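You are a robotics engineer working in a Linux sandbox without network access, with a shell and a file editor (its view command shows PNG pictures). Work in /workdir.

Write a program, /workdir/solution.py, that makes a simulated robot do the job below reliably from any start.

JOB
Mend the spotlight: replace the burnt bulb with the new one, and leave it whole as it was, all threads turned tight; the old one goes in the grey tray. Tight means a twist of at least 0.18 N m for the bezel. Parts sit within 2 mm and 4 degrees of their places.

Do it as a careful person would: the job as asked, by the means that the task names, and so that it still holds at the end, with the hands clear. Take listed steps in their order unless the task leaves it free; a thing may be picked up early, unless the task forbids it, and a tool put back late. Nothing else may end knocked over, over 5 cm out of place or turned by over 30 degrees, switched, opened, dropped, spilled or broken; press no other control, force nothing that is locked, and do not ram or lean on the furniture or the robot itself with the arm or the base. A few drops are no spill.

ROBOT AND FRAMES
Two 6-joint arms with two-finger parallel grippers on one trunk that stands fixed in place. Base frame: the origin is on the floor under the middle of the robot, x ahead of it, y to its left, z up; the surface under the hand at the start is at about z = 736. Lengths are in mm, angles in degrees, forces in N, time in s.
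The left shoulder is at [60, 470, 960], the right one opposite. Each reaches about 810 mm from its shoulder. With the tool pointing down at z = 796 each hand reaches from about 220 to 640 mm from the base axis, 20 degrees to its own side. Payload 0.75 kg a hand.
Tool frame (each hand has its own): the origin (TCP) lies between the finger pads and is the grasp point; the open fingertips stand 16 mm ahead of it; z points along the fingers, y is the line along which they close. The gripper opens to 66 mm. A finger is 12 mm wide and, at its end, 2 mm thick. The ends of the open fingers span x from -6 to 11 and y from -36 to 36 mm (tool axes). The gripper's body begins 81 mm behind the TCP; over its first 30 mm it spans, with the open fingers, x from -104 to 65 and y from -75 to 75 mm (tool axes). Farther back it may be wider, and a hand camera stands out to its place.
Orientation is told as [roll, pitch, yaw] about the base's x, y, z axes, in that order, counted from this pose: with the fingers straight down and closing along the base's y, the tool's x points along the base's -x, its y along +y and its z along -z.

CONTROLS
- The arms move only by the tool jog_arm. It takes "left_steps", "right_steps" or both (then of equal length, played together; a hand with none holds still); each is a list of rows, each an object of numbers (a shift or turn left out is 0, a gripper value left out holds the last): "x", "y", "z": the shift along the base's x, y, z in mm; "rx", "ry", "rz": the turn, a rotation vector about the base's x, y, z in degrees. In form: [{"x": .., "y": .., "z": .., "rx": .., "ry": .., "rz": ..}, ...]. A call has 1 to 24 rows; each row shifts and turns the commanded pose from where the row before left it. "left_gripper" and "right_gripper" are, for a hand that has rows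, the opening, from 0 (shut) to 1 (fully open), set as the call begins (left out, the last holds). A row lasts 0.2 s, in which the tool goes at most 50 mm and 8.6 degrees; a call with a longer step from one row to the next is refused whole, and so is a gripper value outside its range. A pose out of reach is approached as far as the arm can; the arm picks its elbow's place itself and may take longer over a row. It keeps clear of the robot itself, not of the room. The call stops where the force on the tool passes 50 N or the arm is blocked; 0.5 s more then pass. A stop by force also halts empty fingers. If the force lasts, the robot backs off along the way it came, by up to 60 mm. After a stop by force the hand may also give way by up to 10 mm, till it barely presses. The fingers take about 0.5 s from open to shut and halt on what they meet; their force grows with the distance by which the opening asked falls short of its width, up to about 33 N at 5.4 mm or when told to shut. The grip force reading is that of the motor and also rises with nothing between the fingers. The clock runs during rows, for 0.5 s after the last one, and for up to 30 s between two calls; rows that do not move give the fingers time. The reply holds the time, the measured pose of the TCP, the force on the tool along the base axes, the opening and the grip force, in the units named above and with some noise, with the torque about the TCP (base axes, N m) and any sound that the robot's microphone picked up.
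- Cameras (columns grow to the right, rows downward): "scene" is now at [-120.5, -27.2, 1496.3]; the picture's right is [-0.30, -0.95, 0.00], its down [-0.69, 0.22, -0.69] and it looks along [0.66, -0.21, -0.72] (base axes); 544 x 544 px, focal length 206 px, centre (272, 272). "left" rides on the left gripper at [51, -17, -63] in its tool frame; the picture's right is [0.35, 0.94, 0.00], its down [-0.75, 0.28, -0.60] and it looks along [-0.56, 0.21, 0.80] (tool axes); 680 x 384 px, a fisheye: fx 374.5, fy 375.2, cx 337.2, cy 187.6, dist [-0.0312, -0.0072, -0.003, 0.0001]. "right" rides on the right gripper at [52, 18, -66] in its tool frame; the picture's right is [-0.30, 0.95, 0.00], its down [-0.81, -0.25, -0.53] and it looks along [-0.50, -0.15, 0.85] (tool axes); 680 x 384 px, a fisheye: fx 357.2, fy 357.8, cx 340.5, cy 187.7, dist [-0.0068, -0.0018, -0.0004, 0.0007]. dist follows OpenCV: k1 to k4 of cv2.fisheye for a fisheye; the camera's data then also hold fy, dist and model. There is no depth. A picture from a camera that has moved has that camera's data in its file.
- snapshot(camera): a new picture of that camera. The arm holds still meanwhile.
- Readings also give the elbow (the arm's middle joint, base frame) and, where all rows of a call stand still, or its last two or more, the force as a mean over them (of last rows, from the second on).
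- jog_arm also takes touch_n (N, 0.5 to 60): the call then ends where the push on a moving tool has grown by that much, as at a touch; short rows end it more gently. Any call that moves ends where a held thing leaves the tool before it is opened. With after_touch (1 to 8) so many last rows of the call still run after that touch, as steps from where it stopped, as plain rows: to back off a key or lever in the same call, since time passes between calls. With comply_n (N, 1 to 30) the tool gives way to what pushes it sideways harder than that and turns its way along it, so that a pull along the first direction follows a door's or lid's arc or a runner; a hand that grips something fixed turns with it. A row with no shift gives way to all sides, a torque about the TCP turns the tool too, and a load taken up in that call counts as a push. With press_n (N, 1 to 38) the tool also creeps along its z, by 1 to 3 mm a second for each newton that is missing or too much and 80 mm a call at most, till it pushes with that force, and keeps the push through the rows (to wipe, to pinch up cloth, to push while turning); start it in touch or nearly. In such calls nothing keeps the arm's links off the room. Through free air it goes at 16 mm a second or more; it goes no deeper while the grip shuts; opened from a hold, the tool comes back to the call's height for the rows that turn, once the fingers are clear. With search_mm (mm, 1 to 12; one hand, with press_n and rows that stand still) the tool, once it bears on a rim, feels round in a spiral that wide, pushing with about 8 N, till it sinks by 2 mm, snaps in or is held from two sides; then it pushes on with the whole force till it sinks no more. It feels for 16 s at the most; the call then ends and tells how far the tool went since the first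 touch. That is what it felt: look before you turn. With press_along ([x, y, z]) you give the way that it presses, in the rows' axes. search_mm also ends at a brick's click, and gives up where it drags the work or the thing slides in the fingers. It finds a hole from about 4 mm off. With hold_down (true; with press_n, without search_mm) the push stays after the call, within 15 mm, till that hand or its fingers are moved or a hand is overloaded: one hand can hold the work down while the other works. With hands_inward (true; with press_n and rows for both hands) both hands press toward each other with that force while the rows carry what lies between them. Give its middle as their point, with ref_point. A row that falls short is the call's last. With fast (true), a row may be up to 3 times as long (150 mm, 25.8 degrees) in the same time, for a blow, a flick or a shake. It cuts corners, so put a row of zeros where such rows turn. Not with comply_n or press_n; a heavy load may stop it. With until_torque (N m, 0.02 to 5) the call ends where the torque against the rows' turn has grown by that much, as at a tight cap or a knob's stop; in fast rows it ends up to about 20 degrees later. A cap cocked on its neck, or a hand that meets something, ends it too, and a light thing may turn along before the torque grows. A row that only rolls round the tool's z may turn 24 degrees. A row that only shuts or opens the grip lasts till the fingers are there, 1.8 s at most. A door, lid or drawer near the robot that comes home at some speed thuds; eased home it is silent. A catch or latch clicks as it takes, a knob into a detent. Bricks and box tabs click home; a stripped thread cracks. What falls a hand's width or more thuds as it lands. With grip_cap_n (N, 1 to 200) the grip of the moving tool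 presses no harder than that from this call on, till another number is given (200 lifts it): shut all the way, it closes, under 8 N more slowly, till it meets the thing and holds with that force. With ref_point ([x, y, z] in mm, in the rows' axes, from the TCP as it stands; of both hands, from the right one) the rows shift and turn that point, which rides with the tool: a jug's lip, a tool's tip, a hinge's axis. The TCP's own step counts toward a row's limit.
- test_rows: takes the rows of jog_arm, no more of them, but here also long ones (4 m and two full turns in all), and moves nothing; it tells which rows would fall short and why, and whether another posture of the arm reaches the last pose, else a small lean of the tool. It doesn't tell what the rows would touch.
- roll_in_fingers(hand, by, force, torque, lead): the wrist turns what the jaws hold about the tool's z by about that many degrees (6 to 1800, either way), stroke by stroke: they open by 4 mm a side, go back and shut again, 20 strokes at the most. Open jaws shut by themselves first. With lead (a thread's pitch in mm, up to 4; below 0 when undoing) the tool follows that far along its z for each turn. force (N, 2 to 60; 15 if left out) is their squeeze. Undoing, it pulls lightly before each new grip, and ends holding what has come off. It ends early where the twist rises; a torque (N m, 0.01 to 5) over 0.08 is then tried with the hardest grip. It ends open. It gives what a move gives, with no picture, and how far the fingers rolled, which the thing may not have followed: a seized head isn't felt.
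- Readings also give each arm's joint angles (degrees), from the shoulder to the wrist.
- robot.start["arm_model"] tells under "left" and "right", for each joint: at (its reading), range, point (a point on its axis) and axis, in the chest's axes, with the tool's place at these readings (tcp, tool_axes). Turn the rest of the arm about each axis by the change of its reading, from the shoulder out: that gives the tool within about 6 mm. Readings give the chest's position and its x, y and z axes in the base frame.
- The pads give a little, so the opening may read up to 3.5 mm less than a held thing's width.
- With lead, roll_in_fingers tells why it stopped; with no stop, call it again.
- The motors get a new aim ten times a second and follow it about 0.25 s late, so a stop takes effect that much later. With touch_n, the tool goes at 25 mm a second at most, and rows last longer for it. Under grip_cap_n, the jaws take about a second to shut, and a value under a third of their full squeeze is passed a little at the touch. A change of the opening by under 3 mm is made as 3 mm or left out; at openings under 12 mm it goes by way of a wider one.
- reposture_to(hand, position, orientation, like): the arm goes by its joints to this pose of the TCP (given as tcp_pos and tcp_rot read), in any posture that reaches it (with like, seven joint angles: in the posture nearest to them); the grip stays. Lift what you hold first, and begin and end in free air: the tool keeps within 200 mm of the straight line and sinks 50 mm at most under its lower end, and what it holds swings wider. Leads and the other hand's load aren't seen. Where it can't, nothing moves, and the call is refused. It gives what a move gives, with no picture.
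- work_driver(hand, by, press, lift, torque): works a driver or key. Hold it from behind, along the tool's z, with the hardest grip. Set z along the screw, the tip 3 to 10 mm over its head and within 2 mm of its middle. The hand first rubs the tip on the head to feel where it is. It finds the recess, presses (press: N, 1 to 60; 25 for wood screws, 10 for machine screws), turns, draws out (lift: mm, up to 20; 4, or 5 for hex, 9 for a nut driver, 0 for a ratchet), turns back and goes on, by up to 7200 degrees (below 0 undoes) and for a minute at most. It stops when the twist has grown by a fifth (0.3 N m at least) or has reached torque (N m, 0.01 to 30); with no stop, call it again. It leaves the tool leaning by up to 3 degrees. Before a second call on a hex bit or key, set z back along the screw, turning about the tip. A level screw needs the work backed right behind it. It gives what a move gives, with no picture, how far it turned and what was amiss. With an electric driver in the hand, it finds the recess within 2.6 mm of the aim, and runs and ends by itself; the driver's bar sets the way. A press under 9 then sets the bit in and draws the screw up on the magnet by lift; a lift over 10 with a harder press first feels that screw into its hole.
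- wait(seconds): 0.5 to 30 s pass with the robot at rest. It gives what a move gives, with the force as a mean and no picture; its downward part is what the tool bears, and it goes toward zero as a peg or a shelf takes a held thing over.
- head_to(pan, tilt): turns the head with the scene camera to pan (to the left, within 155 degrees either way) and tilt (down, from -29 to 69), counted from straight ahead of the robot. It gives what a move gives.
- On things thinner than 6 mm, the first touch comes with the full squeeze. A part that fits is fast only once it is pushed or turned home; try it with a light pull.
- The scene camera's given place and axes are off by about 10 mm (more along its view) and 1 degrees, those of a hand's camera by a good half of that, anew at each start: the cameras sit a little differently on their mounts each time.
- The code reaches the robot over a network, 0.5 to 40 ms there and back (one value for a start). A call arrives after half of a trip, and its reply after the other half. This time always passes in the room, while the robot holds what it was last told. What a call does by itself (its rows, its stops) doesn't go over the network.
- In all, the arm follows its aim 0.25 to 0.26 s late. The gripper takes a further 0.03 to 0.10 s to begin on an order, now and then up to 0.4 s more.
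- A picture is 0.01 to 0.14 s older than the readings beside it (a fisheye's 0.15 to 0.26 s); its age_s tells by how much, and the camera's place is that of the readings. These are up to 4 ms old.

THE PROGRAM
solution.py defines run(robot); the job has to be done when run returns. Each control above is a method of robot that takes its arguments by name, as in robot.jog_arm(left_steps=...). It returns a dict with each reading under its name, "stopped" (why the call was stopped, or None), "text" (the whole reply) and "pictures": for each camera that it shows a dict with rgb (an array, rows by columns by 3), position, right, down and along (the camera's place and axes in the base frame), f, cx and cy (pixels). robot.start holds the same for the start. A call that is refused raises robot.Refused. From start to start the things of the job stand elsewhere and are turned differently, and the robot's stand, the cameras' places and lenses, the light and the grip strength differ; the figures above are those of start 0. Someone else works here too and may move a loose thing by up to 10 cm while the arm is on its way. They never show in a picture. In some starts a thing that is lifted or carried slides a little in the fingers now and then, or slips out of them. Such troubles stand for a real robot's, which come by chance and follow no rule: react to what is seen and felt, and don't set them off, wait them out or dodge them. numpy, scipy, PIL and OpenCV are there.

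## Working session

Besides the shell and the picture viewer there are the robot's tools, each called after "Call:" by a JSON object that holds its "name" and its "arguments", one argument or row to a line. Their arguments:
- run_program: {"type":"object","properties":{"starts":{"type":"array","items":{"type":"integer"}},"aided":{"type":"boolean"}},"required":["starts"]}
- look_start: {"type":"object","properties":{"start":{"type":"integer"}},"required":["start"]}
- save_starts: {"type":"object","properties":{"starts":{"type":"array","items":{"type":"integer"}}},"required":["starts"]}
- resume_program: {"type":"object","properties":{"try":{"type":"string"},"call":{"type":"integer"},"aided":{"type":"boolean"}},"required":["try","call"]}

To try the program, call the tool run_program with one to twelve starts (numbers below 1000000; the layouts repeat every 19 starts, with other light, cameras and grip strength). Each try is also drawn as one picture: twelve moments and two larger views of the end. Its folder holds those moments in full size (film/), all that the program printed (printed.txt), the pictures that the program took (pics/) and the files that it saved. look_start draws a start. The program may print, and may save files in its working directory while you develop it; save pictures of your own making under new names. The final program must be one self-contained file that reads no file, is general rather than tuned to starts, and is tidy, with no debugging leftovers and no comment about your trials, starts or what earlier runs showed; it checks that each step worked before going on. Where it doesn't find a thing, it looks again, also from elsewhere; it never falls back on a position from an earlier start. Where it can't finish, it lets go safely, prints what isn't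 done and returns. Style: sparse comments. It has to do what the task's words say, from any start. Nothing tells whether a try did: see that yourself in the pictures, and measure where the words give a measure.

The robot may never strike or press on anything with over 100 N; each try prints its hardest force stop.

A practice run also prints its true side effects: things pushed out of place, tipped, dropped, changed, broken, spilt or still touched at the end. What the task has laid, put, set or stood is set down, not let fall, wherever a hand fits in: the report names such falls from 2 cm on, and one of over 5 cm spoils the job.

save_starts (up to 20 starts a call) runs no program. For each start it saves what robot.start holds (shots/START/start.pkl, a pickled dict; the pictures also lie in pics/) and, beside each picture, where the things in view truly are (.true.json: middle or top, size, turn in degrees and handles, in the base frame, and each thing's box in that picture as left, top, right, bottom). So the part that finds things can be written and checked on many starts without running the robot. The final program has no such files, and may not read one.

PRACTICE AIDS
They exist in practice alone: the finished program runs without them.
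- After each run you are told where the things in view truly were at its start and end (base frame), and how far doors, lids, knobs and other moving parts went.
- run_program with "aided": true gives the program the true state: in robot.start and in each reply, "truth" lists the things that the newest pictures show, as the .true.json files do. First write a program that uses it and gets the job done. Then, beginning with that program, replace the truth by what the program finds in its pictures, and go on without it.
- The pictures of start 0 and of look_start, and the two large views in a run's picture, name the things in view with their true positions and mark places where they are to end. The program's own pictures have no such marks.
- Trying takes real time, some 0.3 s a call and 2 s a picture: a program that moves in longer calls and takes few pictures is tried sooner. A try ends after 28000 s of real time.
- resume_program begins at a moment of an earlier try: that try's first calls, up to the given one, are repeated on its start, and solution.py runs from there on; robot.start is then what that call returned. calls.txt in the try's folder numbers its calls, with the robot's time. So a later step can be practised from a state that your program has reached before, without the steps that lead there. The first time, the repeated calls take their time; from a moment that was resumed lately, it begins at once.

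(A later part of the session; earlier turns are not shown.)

```bash
cd /workdir; f(){ echo "== $1"; awk '/EMULATED/{f=1} f' runs/031_start$1/dbg.txt | grep -v "confirm \(scrap\|bezel\|refl\)" | head -$2 | sed 's/ d \[[^]]*\]//' | cut -c1-150; }; f 119 62; f 117 34 | tail -25; f 118 24 | tail -14; f 130 24 | tail -14; f 116 28 | tail -18
```

```text
== 119
#383 PRINT EMULATED topple burnt bulb 9
#386 PRINT Trying again: the held thing left the tool
#402 seated burnt bulb [470.7 -80.5 764.4] tilt 0.5 m 0.32 err [ 104.2 -127.4   33.2] tt 90 
#402 cocked burnt bulb [477.3 -71.9 762.1] tilt 31.8 m 0.49 err [ 107.1 -123.4   29.1] tt 90 
#402 confirm new bulb [ 439.7 -160.9  731.8] tilt 0.0 m 0.71 err [ 0.4 -0.7  0.5] tt 0 
#402 plan burnt bulb 5.68 ('right', 8, -1, array([ 359.9, -162.4,  736.3]))
#406 confirm burnt bulb [477.4 -71.4 762.1] tilt 31.8 m 0.37 err [ 107.2 -123.    29.1] tt 90 old
#419 shut [-0.4 -1.3  0.1] [-0.8  0.   0.2] w 0.0 Tz 0.07
#420 PRINT Trying again: the fingers missed the burnt bulb
#435 seated burnt bulb [482.  -75.5 759.9] tilt 32.3 m 0.28 err [ 111.7 -127.1   26.9] tt 90 old
#435 cocked burnt bulb [472.3 -88.1 761.1] tilt 19.0 m 0.29 err [ 109.2 -133.    29.2] tt 90 old
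#435 search burnt bulb [ 531.1 -117.9  732.3] tilt 0.0 m 0.17 err [ 164.8 -164.7    1.1] tt 90 old
#451 search burnt bulb [ 498.3 -149.1  732.4] tilt 0.0 m 0.21 err [ 132.  -196.     1.1] tt 90 old
#467 search burnt bulb [ 328.7 -122.4  736.5] tilt 0.0 m 0.19 err [ -37.6 -169.2    5.3] tt 90 old
#484 search burnt bulb [ 326.3 -202.8  736.4] tilt 0.0 m 0.24 err [ -40.1 -249.7    5.2] tt 90 old
#504 search burnt bulb [366.4  43.9 733.4] tilt 0.0 m 0.44 err [ 0.  -2.9  2.1] tt 90 
#504 confirm new bulb [ 439.9 -160.7  731.8] tilt 0.0 m 0.26 err [ 0.5 -0.6  0.5] tt 0 
#508 confirm new bulb [ 440.8 -160.9  731.8] tilt 0.0 m 0.79 err [ 1.5 -0.8  0.5] tt 0 
#508 confirm burnt bulb [366.3  43.8 733.4] tilt 0.0 m 0.44 err [-0.  -3.1  2.2] tt 90 old
#508 plan burnt bulb 7.93 ('right', 8, 59, array([ 359.8, -161.7,  736.3]))
#517 confirm burnt bulb [372.4  49.9 733.4] tilt 0.0 m 0.15 err [ 6.1 -1.   2.2] tt 90 
#517 PRINT Trying again: the burnt bulb is not where it was
#524 confirm burnt bulb [360.3  37.8 733.4] tilt 0.0 m 0.00 err [ -6.  -11.1   2.2] tt 90 old
#528 confirm burnt bulb [360.3  37.8 733.4] tilt 0.0 m 0.00 err [ -6.  -11.1   2.2] tt 90 old
#532 confirm burnt bulb [360.3  37.8 733.4] tilt 0.0 m 0.00 err [ -6.  -11.1   2.2] tt 90 old
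#532 search burnt bulb [464.5 -30.3 767.5] tilt 0.0 m 0.23 err [ 98.2 -79.1  36.3] tt 90 old
#548 search burnt bulb [365.7  46.5 732.4] tilt 0.0 m 0.40 err [-0.6 -2.4  1.2] tt 90 old
#564 search burnt bulb [365.1  45.9 732.4] tilt 0.0 m 0.38 err [-1.2 -3.   1.1] tt 90 old
#581 search burnt bulb [365.5  45.6 733. ] tilt 0.0 m 0.41 err [-0.8 -3.2  1.8] tt 90 old
#581 confirm new bulb [ 439.2 -160.4  731.8] tilt 0.0 m 0.28 err [-0.2 -0.2  0.5] tt 0 
#585 confirm new bulb [ 434.8 -166.9  731.8] tilt 0.0 m 0.00 err [-4.5 -6.8  0.5] tt 0 
#589 confirm new bulb [ 434.8 -166.9  731.8] tilt 0.0 m 0.00 err [-4.5 -6.8  0.5] tt 0 
#593 confirm new bulb [ 434.8 -166.9  731.8] tilt 0.0 m 0.00 err [-4.5 -6.8  0.5] tt 0 
#593 search new bulb [ 325.6 -200.9  736.3] tilt 0.0 m 0.31 err [-113.8  -40.8    5. ] tt 0 
#609 search new bulb [ 325.5 -202.1  736.3] tilt 0.0 m 0.33 err [-113.8  -42.     5.1] tt 0 
#625 search new bulb [ 439.7 -160.7  732.3] tilt 0.0 m 0.44 err [ 0.4 -0.6  1.1] tt 0 
#642 search new bulb [ 439.1 -160.4  733.3] tilt 0.0 m 0.37 err [-0.2 -0.3  2. ] tt 0 
#662 search new bulb [ 439.9 -159.4  732.5] tilt 0.0 m 0.33 err [0.5 0.7 1.2] tt 0 
#678 search new bulb [ 439.9 -159.4  732.5] tilt 0.0 m 0.33 err [0.5 0.7 1.2] tt 0 
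#694 search new bulb [ 440.2 -160.4  732.3] tilt 0.0 m 0.58 err [ 0.9 -0.3  1. ] tt 0 
#694 confirm burnt bulb [365.5  44.8 733. ] tilt 0.0 m 0.39 err [-0.9 -4.1  1.8] tt 90 
#694 plan burnt bulb 8.07 ('right', 8, 59, array([ 359.8, -162.1,  736.3]))
#703 confirm burnt bulb [367.4  50.7 733. ] tilt 0.0 m 0.16 err [ 1.  -2.2  1.8] tt 90 
#703 PRINT Trying again: the burnt bulb is not where it was
#710 confirm burnt bulb [359.5  38.8 733. ] tilt 0.0 m 0.00 err [ -5.9 -27.1   1.8] tt 90 
#714 confirm burnt bulb [359.5  38.8 733. ] tilt 0.0 m 0.00 err [ -5.9 -27.1   1.8] tt 90 
#718 confirm burnt bulb [359.5  38.8 733. ] tilt 0.0 m 0.00 err [ -5.9 -27.1   1.8] tt 90 
#718 search burnt bulb [ 380.7 -122.8  736.3] tilt 0.0 m 0.28 err [  15.4 -188.7    5. ] tt 90 
#734 search burnt bulb [364.9  64.3 732.4] tilt 0.0 m 0.36 err [-0.4 -1.6  1.2] tt 90 
#750 search burnt bulb [364.7  62.4 732.8] tilt 0.0 m 0.41 err [-0.6 -3.5  1.6] tt 90 
#767 search burnt bulb [365.2  62.2 733.2] tilt 0.0 m 0.45 err [-0.1 -3.7  1.9] tt 90 
#767 confirm new bulb [ 440.3 -159.5  732.3] tilt 0.0 m 0.32 err [1.  0.6 1. ] tt 0 
#771 confirm new bulb [ 434.2 -166.4  732.3] tilt 0.0 m 0.00 err [-5.1 -6.3  1. ] tt 0 
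#775 confirm new bulb [ 434.2 -166.4  732.3] tilt 0.0 m 0.00 err [-5.1 -6.3  1. ] tt 0 
#779 confirm new bulb [ 434.2 -166.4  732.3] tilt 0.0 m 0.00 err [-5.1 -6.3  1. ] tt 0 
#779 search new bulb [ 325.3 -202.3  736.3] tilt 0.0 m 0.37 err [-114.   -42.2    5. ] tt 0 
#795 search new bulb [ 325.5 -202.5  736.4] tilt 0.0 m 0.35 err [-113.8  -42.4    5.1] tt 0 
#811 search new bulb [ 440.3 -160.4  732.5] tilt 0.0 m 0.42 err [ 1.  -0.2  1.3] tt 0 
#828 search new bulb [ 439.7 -159.4  732.9] tilt 0.0 m 0.35 err [0.3 0.7 1.6] tt 0 
#848 search new bulb [ 439.7 -159.4  732.8] tilt 0.0 m 0.35 err [0.3 0.8 1.6] tt 0 
#864 search new bulb [ 439.7 -159.4  732.8] tilt 0.0 m 0.35 err [0.3 0.8 1.6] tt 0 
#880 search new bulb [ 440.2 -160.2  732.6] tilt 0.0 m 0.46 err [ 0.9 -0.1  1.3] tt 0 
#533 search new bulb [429.4  39.8 743.2] tilt 0.0 m 0.35 err [ 2.1 -1.6  0.1] tt 90 
#549 search new bulb [429.4  38.8 743.7] tilt 0.0 m 0.34 err [ 2.1 -2.5  0.7] tt 90 
#566 search new bulb [428.1  44.2 743.5] tilt 0.0 m 0.34 err [0.8 2.8 0.5] tt 90 
#566 search new bulb [438.8  44.7 754.6] tilt 90.0 m 0.60 err [-0.4 -0.6 -1. ] tt 90 
#566 white 10.3
#566 confirm new bulb [438.8  44.6 754.6] tilt 90.0 m 0.58 err [-0.4 -0.6 -1. ] tt 90 
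#566 confirm burnt bulb [ 427.7 -192.   748. ] tilt 0.0 m 0.62 err [ 0.4  0.6 -0.1] tt 0 
#566 plan new bulb inf None
#566 plan new bulb 51.18 ('left', 66, -162, array([324.3, -32.2, 744. ]))
#571 confirm new bulb [438.   45.5 754.6] tilt 90.0 m 0.50 err [-1.2  0.2 -1. ] tt 90 
#576 shut [-0.2 -0.7  1.5] [-0.2  0.2 -0.1] w 22.7 Tz -0.11
#578 confirm new bulb [438.   44.8 754.6] tilt 90.0 m 0.48 err [-1.2  0.5 -1. ] tt 90 
  [581 jog_arm] ['stopped in row 6 (left hand): the held thing left the tool; the commanded pose is now the measured one']
#581 PRINT Trying again: the left arm stopped: stopped in row 6 (left hand): the held thing left the tool; the commanded pose is now the measured one
#589 confirm new bulb [431.3  37.3 754.6] tilt 90.0 m 0.07 err [26.1 33.1 -1. ] tt 90 
#593 confirm new bulb [429.6  41.6 754.6] tilt 90.0 m 0.09 err [24.3 37.4 -1. ] tt 90 
#597 confirm new bulb [440.4  37.1 754.6] tilt 90.0 m 0.10 err [35.2 32.9 -1. ] tt 90 
#597 search new bulb [390.    3.8 744. ] tilt 0.0 m 0.34 err [-3.3  3.4  0.9] tt 90 
#618 search new bulb [392.5  -3.3 743.7] tilt 0.0 m 0.33 err [-0.7 -3.6  0.7] tt 90 
#634 search new bulb [390.8   1.5 743.8] tilt 0.0 m 0.30 err [-2.5  1.2  0.7] tt 90 
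#651 search new bulb [391.7  -3.8 743.9] tilt 0.0 m 0.30 err [-1.5 -4.2  0.9] tt 90 
#671 search new bulb [392.6  -3.5 744. ] tilt 0.0 m 0.31 err [-0.7 -3.8  1. ] tt 90 
#687 search new bulb [392.6  -3.5 744. ] tilt 0.0 m 0.31 err [-0.7 -3.8  1. ] tt 90 
#704 search new bulb [392.6  -3.5 744. ] tilt 0.0 m 0.31 err [-0.7 -3.8  1. ] tt 90 
#704 search new bulb [380.5  -3.1 754.3] tilt 90.0 m 0.51 err [-0.5 -0.7 -1.3] tt 90 
#429 search new bulb [ 311.2 -254.   749.6] tilt 0.0 m 0.38 err [ -61.4 -284.1    5.5] tt 90 
#445 search new bulb [379.3  31.5 745.6] tilt 0.0 m 0.36 err [6.7 1.4 1.4] tt 90 
#445 search new bulb [388.5  31.5 757.9] tilt 90.0 m 0.65 err [3.7 2.3 1.4] tt 90 
#445 white 4.71
#445 confirm new bulb [388.6  31.4 757.9] tilt 90.0 m 0.68 err [3.7 2.2 1.4] tt 90 
#445 confirm burnt bulb [ 351.6 -231.2  749.7] tilt 0.0 m 0.79 err [-2.9  2.7  0.5] tt 0 
#445 plan new bulb inf None
#445 plan new bulb 14.7 ('left', 52, 175, array([386.7,  25.1, 745.7]))
#450 confirm new bulb [388.8  32.  757.9] tilt 90.0 m 0.41 err [4.  2.8 1.4] tt 90 
#450 PRINT Trying again: the new bulb is not where it was
#458 confirm new bulb [388.7  31.4 757.9] tilt 90.0 m 0.64 err [3.8 2.2 1.4] tt 90 
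#458 white 0.17
#462 confirm new bulb [388.7  31.4 757.9] tilt 90.0 m 0.64 err [3.8 2.2 1.4] tt 90 
#462 confirm burnt bulb [ 351.2 -230.4  749.7] tilt 0.0 m 0.68 err [-3.3  3.4  0.5] tt 0 
#452 search new bulb [349.2  15.4 739.8] tilt 0.0 m 0.41 err [-0.3  3.6  1.2] tt 90 
#468 search new bulb [350.8  13.8 739.9] tilt 0.0 m 0.40 err [1.3 2.1 1.2] tt 90 
#468 search new bulb [360.8  13.2 751. ] tilt 90.0 m 0.62 err [-0.7  1.4  0.3] tt 90 
#468 white 5.05
#468 confirm new bulb [360.8  13.2 751. ] tilt 90.0 m 0.62 err [-0.7  1.4  0.3] tt 90 
#468 confirm burnt bulb [473.6 -10.7 743.8] tilt 0.0 m 0.65 err [-0.8 -0.5  0.2] tt 0 
#468 plan new bulb inf None
#468 plan new bulb 12.76 ('right', 52, -180, array([360.5,   2.7, 739.9]))
#472 confirm new bulb [361.1  13.6 751. ] tilt 90.0 m 0.43 err [-0.4  1.7  0.3] tt 90 
#472 PRINT Trying again: the new bulb is not where it was
#480 confirm new bulb [361.3  13.1 751. ] tilt 90.0 m 0.63 err [-0.2  1.2  0.3] tt 90 
#480 white 0.21
#480 confirm new bulb [361.3  13.2 751. ] tilt 90.0 m 0.63 err [-0.2  1.2  0.3] tt 90 
#488 confirm burnt bulb [474.  -10.7 743.8] tilt 0.0 m 0.79 err [-0.5 -0.4  0.2] tt 0 
#386 search burnt bulb [332.6 218.  737. ] tilt 0.0 m 0.36 err [ 3.3 -1.1  0.1] tt 90 
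#403 search burnt bulb [333.3 217.5 736.9] tilt 0.0 m 0.37 err [ 4.  -1.6 -0. ] tt 90 
#419 search burnt bulb [333.2 217.5 737. ] tilt 0.0 m 0.41 err [ 3.9 -1.6  0.1] tt 90 
#419 search burnt bulb [320.5 215.2 749.6] tilt 90.0 m 0.74 err [ 3.8  0.4 -0.6] tt 90 
#419 confirm new bulb [366.3 290.3 737.1] tilt 0.0 m 0.71 err [-0.   0.2  0.2] tt 0 
#419 confirm burnt bulb [320.5 215.2 749.6] tilt 90.0 m 0.75 err [ 3.8  0.4 -0.6] tt 90 
#419 plan burnt bulb 63.42 ('left', 59, -161, array([430. ,  34.1, 741.1]))
#428 confirm burnt bulb [320.9 215.3 749.6] tilt 90.0 m 0.54 err [ 4.2  0.4 -0.6] tt 90 
#435 shut [1.5 0.3 0.3] [ 0.1 -0.  -0.3] w 24.0 Tz 0.09
#437 confirm burnt bulb [321.6 214.7 749.6] tilt 90.0 m 0.41 err [ 3.8 -0.1 -0.6] tt 90 
#445 hold same burnt bulb [428.   33.8 776.7] tilt 28.2 m 0.44 err [1.3 0.4 2.2] tt 152 
#445 hold free burnt bulb [427.2  33.8 776.4] tilt 35.6 m 0.56 err [2.1 0.5 1. ] tt 152 
#445 PRINT Trying again: the burnt bulb cannot be put down as it is held
#451 hold same burnt bulb [322.9 214.2 771.4] tilt 90.0 m 0.53 err [ 3.2  0.4 -0.8] tt 98 
#451 hold free burnt bulb [324.5 215.  771.7] tilt 82.7 m 0.57 err [4.6 1.4 1.3] tt 98 
#453 down [-0.5 -0.4 -0.5] [-0.1  0.   0.1] w 24.0 Tz -0.14
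#462 confirm burnt bulb [322.  214.2 749.6] tilt 90.0 m 0.55 err [ 3.3  0.6 -0.6] tt 90 
#462 confirm new bulb [366.1 290.2 737.1] tilt 0.0 m 0.74 err [-0.2  0.1  0.2] tt 0 
```

```bash
cd /workdir/dev && wc -l src/* && cat mk.sh && cat src/50_job.py
```

```text
   74 src/00_head.py
  209 src/10_arm.py
  197 src/20_cam.py
  204 src/30_solid.py
   14 src/35_shapes.py
  132 src/40_bench.py
  689 src/50_job.py
   48 src/99_dev.py
 1567 total
#!/bin/bash
cd /workdir/dev; cat src/[0-8]*.py "$@" src/99_dev.py > /workdir/solution.py; python3 -m py_compile /workdir/solution.py


GAZE = np.array([-0.5, 0.0, 0.866])
# Views round the lamp: the aim's offset in x and y, the tool's yaw, lean and roll, and the distance.
SURVEY = [(-40, 130, 20, -5, 0, 260), (20, 20, -10, 30, 10, 330), (40, 0, -55, 25, -10, 330), (0, 0, -65, 5, 10, 230),
          (-60, -80, -60, 10, -8, 260), (20, -30, -30, 25, -12, 310), (20, 0, 15, 20, -10, 290), (0, 0, 10, 0, -15, 220),
          (-70, 0, -10, -15, -10, 230), (30, 40, -20, 10, 12, 250), (0, 0, -35, 15, 0, 240)]
PACE = np.array([1.8, 1.8, 2.5, 6, 6, 7])
SHOULDER = 37.9
TRAY_FLOOR = 4.0
# Ways to screw: the tool's lean and half of the stroke that goes with it.
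STROKES = [(0, 85), (6, 65), (10, 55), (15, 50), (22, 45)]
TIGHT = 0.65
# How the fingers may lean against the axis of a part that is upright, lying or upside down.
LEANS = (8, 0, 15, -8, 22, -15, 29, -22, 36), (59, -59, 52, -52, 66, -66, 90, -90, 110, -110), (149, -149, 142, -142, 156, -156)
# A part that is being turned up is set down so far short of its rest, and rocks into it.
ROCK = 28.0


class Thing:
    """A thing of the job. A part is pinched at a level, so deep in the fingers, and enters its seat so far."""

    def __init__(self, name, solid, tint, sure, pinch=0.0, depth=0.0, seat=0.0, entry=0.0):
        self.name, self.solid, self.tint, self.sure = name, solid, tint, sure
        self.pinch, self.depth, self.seat, self.entry = pinch, depth, seat, entry * solid.scale[2]
        self.opening = min(OPEN, 2 * solid.radius + 14)
        self.overlap = solid.height - pinch * solid.scale[2] + depth

    def is_at(self, found, doubt=0.0):
        """Takes a fitted solid for the thing if it matches well enough."""
        if found.match > self.sure + doubt:
            self.solid = found
        return self.solid is found

    def fills(self, width):
        return abs(width + 1.2 - 2 * self.solid.radius) < 3.5

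    def resting(self, place, tilt=0.0, yaw=0.0):
        solid = Solid(self.solid.shape, np.zeros(3), self.solid.scale, turn(yaw * UP) @ turn([0, tilt, 0]))
        return solid.moved(place - np.r_[solid.middle[:2], solid.lowest()])

    def in_hand(self, lean):
        """The part in tool axes when the fingers lean so against its axis."""
        solid = self.resting(np.zeros(3)).turned(facing(0, lean).T)
        level = np.interp(abs(lean), (45, 135), (self.pinch, solid.shape.height - self.pinch))
        return solid.moved([3.3, 0, TIP - self.depth] - solid.at(level))


def hand_gap(arm, local, width):
    """How far the hand keeps from these points, given in tool axes."""
    x, y, back = local[:, 0], np.abs(local[:, 1]), TIP - local[:, 2]
    out = y - width / 2
    fingers = np.max([-back, back - 100, np.abs(x - 3.3) - 5 - 0.21 * back, -out, 0.92 * (out - 1.6 - 0.43 * back)], 0)
    body = np.max([TIP + 81 - back, x - 65, -104 - x, y - 75], 0)
    return np.min([fingers, body, norm(local - arm.mount[0]) - 22])


def joint_path(corners):
    return [q for a, b in zip(corners, corners[1:]) for q in np.linspace(a, b, 2 + int(np.max(np.abs(b - a) / PACE)))[1:]]


def viewpoint(arm, target, R, distance):
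    return target - R @ (distance * GAZE + arm.mount[0] * [1, 0, 1])


class Job:
    def __init__(self, robot):
        self.robot = robot
        self.arms = [Arm(robot, "left"), Arm(robot, "right")]
        self.arm = self.part = self.held = self.source = self.bench = None
        self.things, self.fixed = [], []

    # Getting to know the table

    def rough_lamp(self):
        for pan in (0, 20, -20):
            self.robot.head_to(pan=pan, tilt=50)
            self.robot.wait(seconds=0.5)
            place = spot_lamp(Picture(self.robot.snapshot(camera="scene")["pictures"]["scene"]))
            if place is not None:
                return place
        raise Failure("the lamp was not found")

    def survey(self, arm, lamp):
        """Calibrates the arm on views round the lamp; gives the pictures, the points seen and the bezel."""
        pictures = []
        for farther in (0, 40):
            for dx, dy, yaw, lean, roll, distance in SURVEY:
                R = facing(arm.hand * yaw, lean, arm.hand * roll)
                p = viewpoint(arm, lamp + [dx, arm.hand * dy, 70], R, distance + farther)
                q = arm.solve(arm.within_reach(np.r_[p[:2], max(p[2], lamp[2] + 170)], R), R)
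                if q is not None:
                    arm.follow(joint_path([arm.q, q]), rest=2)
                    pictures.append(arm.snap())
            arm.park()
            try:
                points = calibrate(arm, pictures)
            except Trouble as trouble:
                print(trouble)
                continue
            guess = Solid(BEZEL, lamp + SHOULDER * UP, 1.0)
            shifts = lattice((90, 90, 0), 5)
            guess = guess.moved(shifts[votes(orange, pictures, guess.middle + shifts, 45).argmax()])
            bezel = fit([Solid(BEZEL, guess.foot, k) for k in (0.94, 1, 1.06)], best_views(pictures, guess), (16, 16, 20), size=0.03, step=4)
            bezel = refine(bezel, pictures, (3, 3, 3), size=0.03)
            dbg("bezel", arm.side, bezel.foot, bezel.scale, bezel.match)
            if bezel.match > 0.6:
                return pictures, points, bezel
        raise Failure(f"the {arm.side} hand's camera did not make out the lamp")

    def explore(self):
        for arm in self.arms:
            arm.park()
            arm.grip(OPEN)
        lamp = self.rough_lamp()
        self.arms.sort(key=lambda arm: norm(arm.shoulder - lamp))
        pictures, points, bezel = self.survey(self.arms[0], lamp)
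        more_pictures, more_points, again = self.survey(self.arms[1], bezel.at(-SHOULDER))
        R = align(self.arms[1], more_points, again.middle, points, bezel.middle)
        for picture in more_pictures:
            picture.locate()
        pictures, points = pictures + more_pictures, np.vstack([points, (more_points - again.middle) @ R.T + bezel.middle])
        self.arms.sort(key=lambda arm: arm.stretch(bezel.foot, FINGERS_DOWN))

        size = np.mean([bezel.scale, again.scale])
        boards = [Solid(BOARD, bezel.at(-SHOULDER), size, turn([0, 0, yaw])) for yaw in range(0, 180, 6)]
        board = fit(boards, best_views(pictures, boards[0], 8), (2, 2, 3), (0, 0, 4), others=[bezel], step=3)
        if board.match < 0.5:
            raise Failure("the lamp's board was not made out")
        self.fixed = [board, Solid(BODY, board.foot, size, board.frame)]
        self.neck = Solid(NECK, np.r_[bezel.foot[:2], board.at(SHOULDER)[2]], size)
        self.bench = Bench(pictures, points, board.foot)

        self.bezel = Thing("bezel", Solid(BEZEL, bezel.foot, size), orange, 0.5, pinch=50, depth=10, seat=5.5, entry=56)
        self.reflector = Thing("reflector", Solid(REFLECTOR, self.neck.at(17.4), size), busy, 0.35, pinch=30, depth=8, seat=17.4, entry=7)
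        self.old = Thing("burnt bulb", Solid(BULB, self.neck.at(1.5), size), dark, 0.35, pinch=17.5, depth=5, seat=1.5, entry=8)
        self.new = Thing("new bulb", self.old.solid, gold, 0.45, pinch=17.5, depth=5, seat=1.5, entry=8)
        self.tray = Thing("scrap tray", Solid(TRAY, board.foot, 1.0), self.bench.grey, 0.4)
        self.things = [self.bezel, self.reflector, self.old]
        frame(self)
        for thing in (self.tray, self.new):
            self.seek(thing, list(pictures))
            self.things.insert(-3, thing)
        self.bench.note_clutter(self.solids())

    # Looking

    def on_lamp(self, solid):
        return norm((solid.middle - self.neck.foot)[:2]) < 25

    def solids(self, without=None):
        if self.part:
            self.part.solid = self.held.moved(*self.arm.pose())
        return self.fixed + [self.neck] + [thing.solid for thing in self.things if thing is not without]

    def look(self, point, aside=0.0, distance=200.0):
        arm, points = self.arm, self.obstacles()
        for farther, lean in itertools.product(range(0, 200, 20), (0, 10, -10, 20, -20, 30)):
            R = facing(arm.bearing(point) + aside, lean)
            wanted = viewpoint(arm, point, R, distance + farther)
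            p = arm.within_reach(wanted, R)
            if norm(p - wanted) <= farther / 2 and arm.reaches(p, R) and self.gap(p, R, points) > 20:
                self.travel(p, R)
                break
        return arm.snap()

    def confirm(self, thing, pictures, rise=0.1):
        """Whether the pictures show the thing about where it is thought to be; notes its place."""
        found = fit([thing.solid], best_views(pictures, thing.solid), (6, 6, rise), (0, 0, 3), others=self.solids(thing), tries=3)
        seen("confirm", thing, found)
        return thing.is_at(found)

    def inspect(self, part, pictures):
        """Whether the pictures show the part on the lamp, seated or cocked; notes its place."""
        others, seat = self.solids(part), self.seat_of(part)[0]
        seated = fit([seat, part.solid], pictures, (4, 4, 2), (3, 3, 0), others=others)
        tilts = turn([[0, 0, 0], *(tilt * heading(way) for tilt in (14, 30) for way in range(0, 360, 45))])
        guesses = [seat.turned(R).moved(height * UP) for R in tilts for height in np.arange(5, part.entry + 5, 16)]
        cocked = fit(guesses, pictures, (12, 12, 8), (8, 8, 0), others=others, step=4) if seated.match < 0.75 else seated
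        seen("seated", part, seated)
        seen("cocked", part, cocked)
        return cocked.match > seated.match + 0.08 and part.is_at(cocked, 0.1) or part.is_at(seated)

    def likely_places(self, thing, pictures):
        """Where the thing's tint shows most: on the table and, for a part, also in the tray and on the board."""
        model, cells, floors = thing.resting(np.zeros(3)), self.bench.cells[self.bench.top], [(None, 0, 2)]
        if thing is not self.tray:
            floors = [(None, 0, 8), (self.tray.solid, TRAY_FLOOR, 2)] + [(solid, solid.height, 2) for solid in self.fixed]
        for floor, level, count in floors:
            places = cells[floor.distance(cells + 10 * UP) < 0] + level * UP if floor else cells
            places = places[np.all([solid.distance(places + 8 * UP) > 5 for solid in self.solids(thing) if solid is not floor], 0)]
            yield from places[peaks(votes(thing.tint, pictures, places + model.middle, 0.7 * model.bulk), places, count, 1.5 * model.bulk)]

    def fit_standing(self, thing, pictures, place):
        guesses = [thing.resting(place, 0, yaw) for yaw in range(0, 180 if thing is self.tray else 1, 10)]
        found = fit(guesses, best_views(pictures, guesses[0]), (16, 16, 0.5), (0, 0, 8), others=self.solids(thing), step=4, tries=3)
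        if thing is self.tray:
            guesses = [Solid(TRAY, found.foot, 1 + change, found.frame) for change in lattice((0.11, 0.11, 0), 0.035)]
            found = fit(guesses, best_views(pictures, found), (6, 6, 1), (0, 0, 3), 0.03, self.solids(thing))
        return found

    def fit_lying(self, part, pictures, place):
        guesses, others = [part.resting(place, 90, yaw) for yaw in range(0, 180, 15)], self.solids(part)
        views = best_views(pictures, guesses[0])
        found = fit(guesses, views, (15, 15, 1), (0, 0, 8), others=others, step=2.5, tries=6)
        return best_of(refine(way, views, (3, 3, 1), (0, 0, 8), others=others) for way in (found, found.turned(turn(180 * UP))))

    def search(self, thing, pictures, fit_at):
        """Whether the pictures show the thing anywhere on the table; notes its place."""
        others = [solid for solid in self.solids(thing) if TRAY not in (solid.shape, thing.solid.shape)]

        def doubt(solid):
            overlaps = any(other.distance(solid.middle) < 5 for other in others)
            return 1.0 if overlaps else 0.03 + 12 / (solid.shown + 1)

        fits = [fit_at(thing, pictures, place) for place in self.likely_places(thing, pictures)]
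        found = max(fits, key=lambda solid: solid.match - doubt(solid))
        seen("search", thing, found)
        return thing.is_at(found, doubt(found))

    def seek(self, thing, pictures):
        """Searches the pictures for the thing, and takes more from all round till it shows."""
        rounds = [(arm, side) for arm in ([self.arm] if self.part else self.arms) for side in (0, 1, -1)]
        while not self.search(thing, pictures, self.fit_standing):
            if not rounds:
                if thing in (self.old, self.new, self.bezel) and self.search(thing, pictures, self.fit_lying):
                    return
                raise Failure(f"the {thing.name} was not found")
            arm, side = rounds.pop(0)
            self.use(arm)
            for dx, aside in ((-90, -40), (30, -20), (30, 30), (-90, 40)):
                pictures.append(self.look(self.fixed[0].foot + [dx, 140 * side, 0], aside, 260))

    def find(self, thing):
        """Looks where the thing is; gives the pictures taken."""
        if self.on_lamp(thing.solid):
            pictures = [self.look(thing.solid.middle, aside, 150) for aside in (-50, 0, 50)]
            if self.inspect(thing, pictures):
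                return pictures
        else:
            pictures = []
            for aside, distance in ((0, 200), (45, 270), (-45, 270)):
                pictures.append(self.look(thing.solid.middle, aside, distance))
                if self.confirm(thing, pictures[-1:]):
                    return pictures
        self.seek(thing, pictures)
        return pictures

    def review(self, pictures):
        """Checks where all loose things are, as someone may have moved one."""
        for thing in self.things:
            if not self.on_lamp(thing.solid) and not self.confirm(thing, pictures):
                pictures = pictures + self.find(thing)

    def sight_lamp(self):
        pictures = [self.look(self.neck.at(15), aside, 130) for aside in (-40, 40)]
        others = [solid for solid in self.solids() if solid is not self.neck]
        found = fit([self.neck], pictures, (3, 3, 1), others=others, step=1.5)
        dbg("neck", found.foot - self.neck.foot, found.match, "true", lamp_error(found))
        if found.match > 0.3:
            self.neck = found
        for thing in self.things:
            if self.on_lamp(thing.solid):
                self.confirm(thing, pictures)

    # Moving

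    def obstacles(self):
        skins = [solid.skin() for solid in self.solids(self.part)]
        return np.vstack([self.bench.clutter, *skins])

    def gap(self, p, R, points):
        local = (points - p) @ R
        return min(hand_gap(self.arm, local, self.arm.width), self.held.distance(local).min() if self.part else np.inf)

    def travel(self, p, R):
        """Goes up, over and down, high enough to clear everything."""
< truncated lines 291-359 >
...room = np.min([self.bench.margin.ravel()] + [solid.distance(cells + 10 * UP) for solid in self.solids(part)], 0) - part.solid.radius
        awkward = np.maximum(np.abs(norm((cells - self.arms[0].shoulder)[:, :2]) - 490) - 60, 0)
        scores = np.minimum(room, 45) - (0.08 * norm(cells - self.neck.foot) + 0.15 * awkward if near is None else 0.4 * norm(cells - near))
        return [part.resting(cells[index]) for index in peaks(np.where(room > 12, scores, -np.inf), cells, 5, 45)]

    def relay_spots(self, part):
        return self.free_spots(part, np.array([350, 0, self.bench.height]))

    def tray_spots(self, part):
        return [part.resting(np.r_[self.tray.solid.foot[:2], self.bench.height + TRAY_FLOOR])]

    def seat_of(self, part):
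        return [part.resting(self.neck.at(part.seat))]

    def is_aside(self, part):
        return not self.on_lamp(part.solid)

    def is_in_tray(self, part):
        return self.tray.solid.distance(part.solid.middle) < -4

    def is_seated(self, part):
        off = part.solid.foot - self.neck.at(part.seat)
        return norm(off[:2]) < 3.5 and abs(off[2]) < 2.5 and part.solid.tilt < 6

    def is_on_thread(self, part):
        return part is self.bezel and self.on_lamp(part.solid) and self.bezel_gap() < 11

    def fetch(self, part, goals):
        """Picks the part up in a way that suits a goal, or else a place where it can be gripped anew; gives that place."""
        plan = self.plan(part, goals(part)) or self.plan(part, self.relay_spots(part))
        if plan is None and part.solid.quarters:
            plan = self.plan(part, [part.resting(spot.foot, 90, 180) for spot in self.relay_spots(part)])
        if plan is None:
            raise Failure(f"the {part.name} is out of reach")
        arm, held, R, goal = plan
        self.use(arm)
        if self.on_lamp(goal):
            self.sight_lamp()
            goal = goals(part)[0]
        self.pick(part, held, R)
        return goal

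    def pick(self, part, held, R):
        arm = self.arm
        grasp = lambda: part.solid.at(part.pinch) - R @ held.at(part.pinch)
        self.travel(grasp() + (part.overlap + 18) * UP, R)
        if not self.confirm(part, [arm.snap()]):
            raise Trouble(f"the {part.name} is not where it was")
        arm.grip(part.opening)
        arm.settle(grasp() + (part.overlap + 7) * UP, R, 1.4)
        arm.move(grasp(), R)
        arm.settle(grasp(), R, 0.9)
        arm.relax()
        arm.grip(0)
        st(arm, "shut", grasp(), R)
        if not part.fills(arm.width):
            arm.grip(part.opening)
            raise Trouble(f"the fingers missed the {part.name}")
        held = part.solid.seen_from(*arm.pose())
        held = held.turned(swing(held.axis, held.axis * [1, 0, 1]))
        part.solid = held.moved([0, -held.middle[1], 0]).moved(*arm.pose())
        picture = arm.snap()
        self.confirm(part, [picture])
        self.part, self.held, self.source = part, part.solid.seen_from(*arm.pose()), part.solid
        clear = arm.pose()[0] + (self.on_lamp(part.solid) * part.entry + 18) * UP
        if self.is_on_thread(part):
            self.try_lift(picture)
        arm.move(clear, R, 4)

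    def try_lift(self, before):
        """Lifts the bezel a little, and puts it back if the lamp is seen to come along."""
        p, R = self.arm.pose()
        self.arm.move(p + 12 * UP, R, 3)
        disc = lattice((17, 17, 0), 1.5)
        opening = before.project(self.source.at(60) + self.source.scale * disc[norm(disc) < 17])
        after = self.arm.snap()
        dbg("LIFT", inner_wall(before, opening), inner_wall(after, opening), after.tcp - before.tcp)
        if inner_wall(after, opening) < min(inner_wall(before, opening) + 0.1, 0.8):
            self.arm.move(p - 3 * UP, R, 2, free=False)
            self.let_go(self.bezel)
            raise Trouble("the bezel still hangs on its thread")

    def check_hold(self):
        """Looks at the part in the fingers; gives whether it has slid."""
        picture, others = self.arm.snap(), self.solids(self.part)
        was = self.held.moved(picture.tcp, picture.tool)
        same = refine(was, [picture], (0.3, 0.3, 0.03), (0.1, 0.1, 0.1), others=others)
        pinch = was.at(self.part.pinch)
        guesses = [was.moved(pinch - R @ pinch, R) for R in turn(np.outer(range(-24, 25, 8), picture.tool[:, 1]))]
        found = fit(guesses, [picture], (6, 6, 9), (4, 4, 4), others=others, step=3)
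        seen("hold same", self.part, same)
        seen("hold free", self.part, found)
        slid = found.match > max(same.match + 0.1, self.part.sure)
        self.held = (found if slid else same).seen_from(picture.tcp, picture.tool)
        return slid

    def place(self, goal):
        arm, part = self.arm, self.part
        entry = self.on_lamp(goal) * part.entry
        in_tray = in_doubt = self.tray.solid.distance(goal.middle) < 0
        for _ in range(5):
            R = self.stance(arm, part, self.held, goal)[1]
            if R is None:
                raise Trouble(f"the {part.name} cannot be put down as it is held")
            self.travel(goal.foot - R @ self.held.foot + (entry + 20 + 20 * in_tray) * UP, R)
            if in_doubt and not self.confirm(self.tray, [arm.snap()]):
                self.find(self.tray)
                in_doubt, goal = norm((self.tray.solid.foot - goal.foot)[:2]) > 8, self.tray_spots(part)[0]
            elif not self.check_hold():
                break
        else:
            raise Trouble(f"the {part.name} did not come to rest over its place")
        home = lambda: np.r_[(goal.foot - R @ self.held.foot)[:2], goal.lowest() - self.held.moved(0, R).lowest()]
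        arm.move(home() + (entry + 8) * UP, R, 4)
        if entry:
            self.insert(home, R, entry)
        else:
            arm.move(home() - 3 * UP, R, 2, free=False)
        st(arm, "down", home(), R)
        self.let_go(part)
        part.solid = goal

    def insert(self, home, R, entry):
        """Lowers the held part into its seat, and works it round where it catches on the rim."""
        arm = self.arm
        caught = lambda: arm.pose()[0][2] > home()[2] + (2 if entry > 20 else 3.2)
        for above in (5, 3):
            arm.nudge(home() + (entry + above) * UP, R)
        arm.settle(home() + (entry + 2) * UP, R)
        st(arm, "entry", home() + entry * UP, R)
        if entry > 20:
            arm.move(home() + 7 * UP, R, 3, free=False)
            arm.nudge(home() + 5 * UP, R, free=False)
            st(arm, "deep", home(), R)
        arm.move(home() - 3 * UP, R, 2, free=False)
        if caught():
            self.check_hold()
        toward = bearing_of(home() - arm.pose()[0])
        for radius, around in itertools.product((1.5, 2.7, 4), (0, 60, -60, 180, 120, -120)):
            st(arm, "seat", home(), R)
            if not caught():
                break
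            arm.move(np.r_[home()[:2], arm.pose()[0][2] - 3.5] + radius * heading(toward + around), R, free=False)

    def let_go(self, part):
        self.part = None
        self.arm.relax()
        self.arm.grip(part.opening)
        self.back_off(part.overlap + 16)

    def back_off(self, height):
        p, R = self.arm.pose()
        self.arm.move(self.arm.within_reach(p + height * UP, R), R)
        self.arm.grip(OPEN)

    def recover(self, trouble):
        """Gets an empty hand clear of things, and notes where to look first for a part that has fallen."""
        print(f"Trying again: {trouble}")
        arm, part = self.arm, self.part
        arm.relax()
        if part and not part.fills(arm.width):
            near = norm((arm.pose()[0] - self.neck.foot)[:2]) < 50
            part.solid, self.part = self.seat_of(part)[0] if near else self.source, None
        if not self.part:
            self.back_off(40)

    def bring(self, part, goals, arrived):
        """Moves the part to one of its goals, till it is seen to have arrived."""
        for _ in range(9):
            try:
                if self.part:
                    self.set_aside()
                pictures = self.find(part)
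                dbg("white", top_is_white(part.solid, pictures, self.solids(part))) if part is self.new else None
                if part is self.new and top_is_white(part.solid, pictures, self.solids(part)) < -0.1:
                    part.solid = part.solid.turned(turn(180 * part.solid.frame[:, 0]))
                if arrived(part):
                    return
                if self.is_on_thread(part):
                    self.unscrew()
                    pictures = self.find(part)
                self.review(pictures)
                self.place(self.fetch(part, goals))
            except Trouble as trouble:
                self.recover(trouble)
        raise Failure(f"the {part.name} did not get to its place")

    def set_aside(self):
        spots = self.free_spots(self.part, self.arm.pose()[0]) + [self.source]
        self.place(min(spots, key=lambda spot: self.stance(self.arm, self.part, self.held, spot)[0]))

    # Screwing

    def take_bezel(self, sense):
        """Grips the bezel for a stroke; gives the joint angles along that stroke, a degree apart."""
        arm, bezel, out = self.arm, self.bezel, self.arm.bearing(self.neck.foot)
        lean, half = next((way for way in STROKES if arm.stretch(self.neck.at(62), facing(out + way[1], way[0])) < 574), STROKES[-1])
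        R = facing(out - sense * half, lean)
        grasp = lambda: bezel.solid.at(51) - 7 * R[:, 2]
        if norm(arm.pose()[0] - grasp()) > 15:
            self.travel(grasp() + 35 * UP, R)
            self.see_bezel()
            arm.settle(grasp() + 29 * UP, R, 1.4)
            arm.move(grasp(), R)
        else:
            arm.anchor()
            arm.follow(self.arc(grasp(), R, UP, np.linspace(turn_of(arm.pose()[1] @ R.T)[2], 0, 23)[1:]))
        self.see_bezel()
        arm.settle(grasp(), R, 1.2)
        arm.relax()
        arm.grip(0)
        st(arm, "gripped", grasp(), R)
        if not bezel.fills(arm.width):
            raise Trouble("the fingers missed the bezel")
        p, R = arm.pose()
        return self.arc(p - 3 * UP, R, UP if lean else -R[:, 2], sense * np.arange(1, 2 * half + 1))

    def see_bezel(self):
        if not self.confirm(self.bezel, [self.arm.snap()], 2):
            raise Trouble("the bezel does not stand on the lamp")

    def bezel_gap(self):
        return self.bezel.solid.foot[2] - self.neck.foot[2]

    def arc(self, p, R, axis, angles):
        path, centre = [self.arm.q], p + 7 * R[:, 2]
        for Q in turn(np.outer(angles, axis)):
            path.append(self.arm.solve(centre + Q @ (p - centre), Q @ R, path[-1]))
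            if path[-1] is None:
                raise Trouble("the bezel is out of reach")
        return path[1:]

    def turn_bezel(self, sense, play):
        """Turns the bezel stroke by stroke, till play tells that it is enough."""
        self.use(self.arms[0])
        troubles = 0
        for _ in range(36):
            try:
                enough = play(self.take_bezel(sense))
                st(self.arm, "stroke")
                if enough:
                    return self.let_go(self.bezel)
                self.arm.relax()
                self.arm.grip(OPEN)
            except Trouble as trouble:
                self.arm.grip(OPEN)
                self.recover(trouble)
                self.find(self.bezel)
                troubles += 1
                if troubles > 3 or self.is_aside(self.bezel):
                    break
        raise Trouble("the bezel does not come " + ("loose" if sense > 0 else "tight"))

    def unscrew(self):
        turned, gaps = [0], []

        def loosen(stroke):
            gaps.append(self.bezel_gap())
            self.arm.follow(stroke[3::4], free=False)
            rise = gaps[-1] - np.interp(turned[-1] - 300, turned, gaps, left=-np.inf)
            turned.append(turned[-1] + len(stroke))
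            return gaps[-1] > 3.5 and rise < 0.6

        self.turn_bezel(1, loosen)
        dbg("heights", np.array(gaps))

    def tighten(self, stroke):
        """Plays a clockwise stroke, in short runs near the thread's end; gives whether the bezel came tight."""
        arm, pace, twist = self.arm, 8 if self.bezel_gap() < 1.8 else 40, 0.0
        while stroke and twist < TIGHT:
            run = stroke[:1 if twist > 0.3 else 3 if twist > 0.14 else pace]
            arm.follow(run[::-2][::-1], free=False)
            stroke, twist = stroke[len(run):], arm.twist()
            dbg("run", arm.q[5], twist)
        return twist >= TIGHT

    def screw(self):
        self.turn_bezel(-1, self.tighten)
        self.confirm(self.bezel, [self.look(self.bezel.solid.middle, aside, 160) for aside in (-40, 40)], 2)
        dbg("END bezel level", self.bezel.solid.foot - self.neck.foot)
        if self.bezel_gap() > 1.6:
            raise Trouble("the bezel came tight before it was home")

    # The whole job

    def open_lamp(self):
        for part in (self.bezel, self.reflector):
            self.bring(part, self.free_spots, self.is_aside)

    def scrap_bulb(self):
        self.bring(self.old, self.tray_spots, self.is_in_tray)

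    def fit_bulb(self):
        self.bring(self.new, self.seat_of, self.is_seated)

    def close_lamp(self):
        for tries_left in (2, 1, 0):
            for part in (self.reflector, self.bezel):
                self.bring(part, self.seat_of, self.is_seated)
            try:
                return self.screw()
            except Trouble as trouble:
                if not tries_left:
                    raise
                print(f"Opening the lamp again: {trouble}")
            self.open_lamp()
            self.fit_bulb()

    def check_scrap(self):
        self.find(self.tray)
        self.scrap_bulb()

    def finish(self):
        """Sets down what is still held and takes the hand away."""
        with suppress(Failure):
            if self.part:
                self.set_aside()
        with suppress(Failure):
            if self.part:
                self.lower_held()
        with suppress(Failure):
            if self.bench:
                self.withdraw()

    def lower_held(self):
        p, R = self.arm.pose()
        with suppress(Stopped):
            self.arm.move(p - (self.held.moved(p, R).lowest() - self.bench.height) * UP, R, 3, free=False, touch_n=15)
        self.let_go(self.part)


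def run(robot):
    job = Job(robot)
    steps = [("finding the things", job.explore), ("opening the lamp", job.open_lamp), ("putting the burnt bulb in the tray", job.scrap_bulb),
             ("fitting the new bulb", job.fit_bulb), ("closing the lamp tight", job.close_lamp), ("checking the tray", job.check_scrap)]
    try:
        while steps:
            steps[0][1]()
            steps.pop(0)
        print("The spotlight is mended.")
    except Failure as failure:
        print(f"Giving up: {failure}. Not done: {', '.join(name for name, _ in steps)}.")
    job.finish()
```

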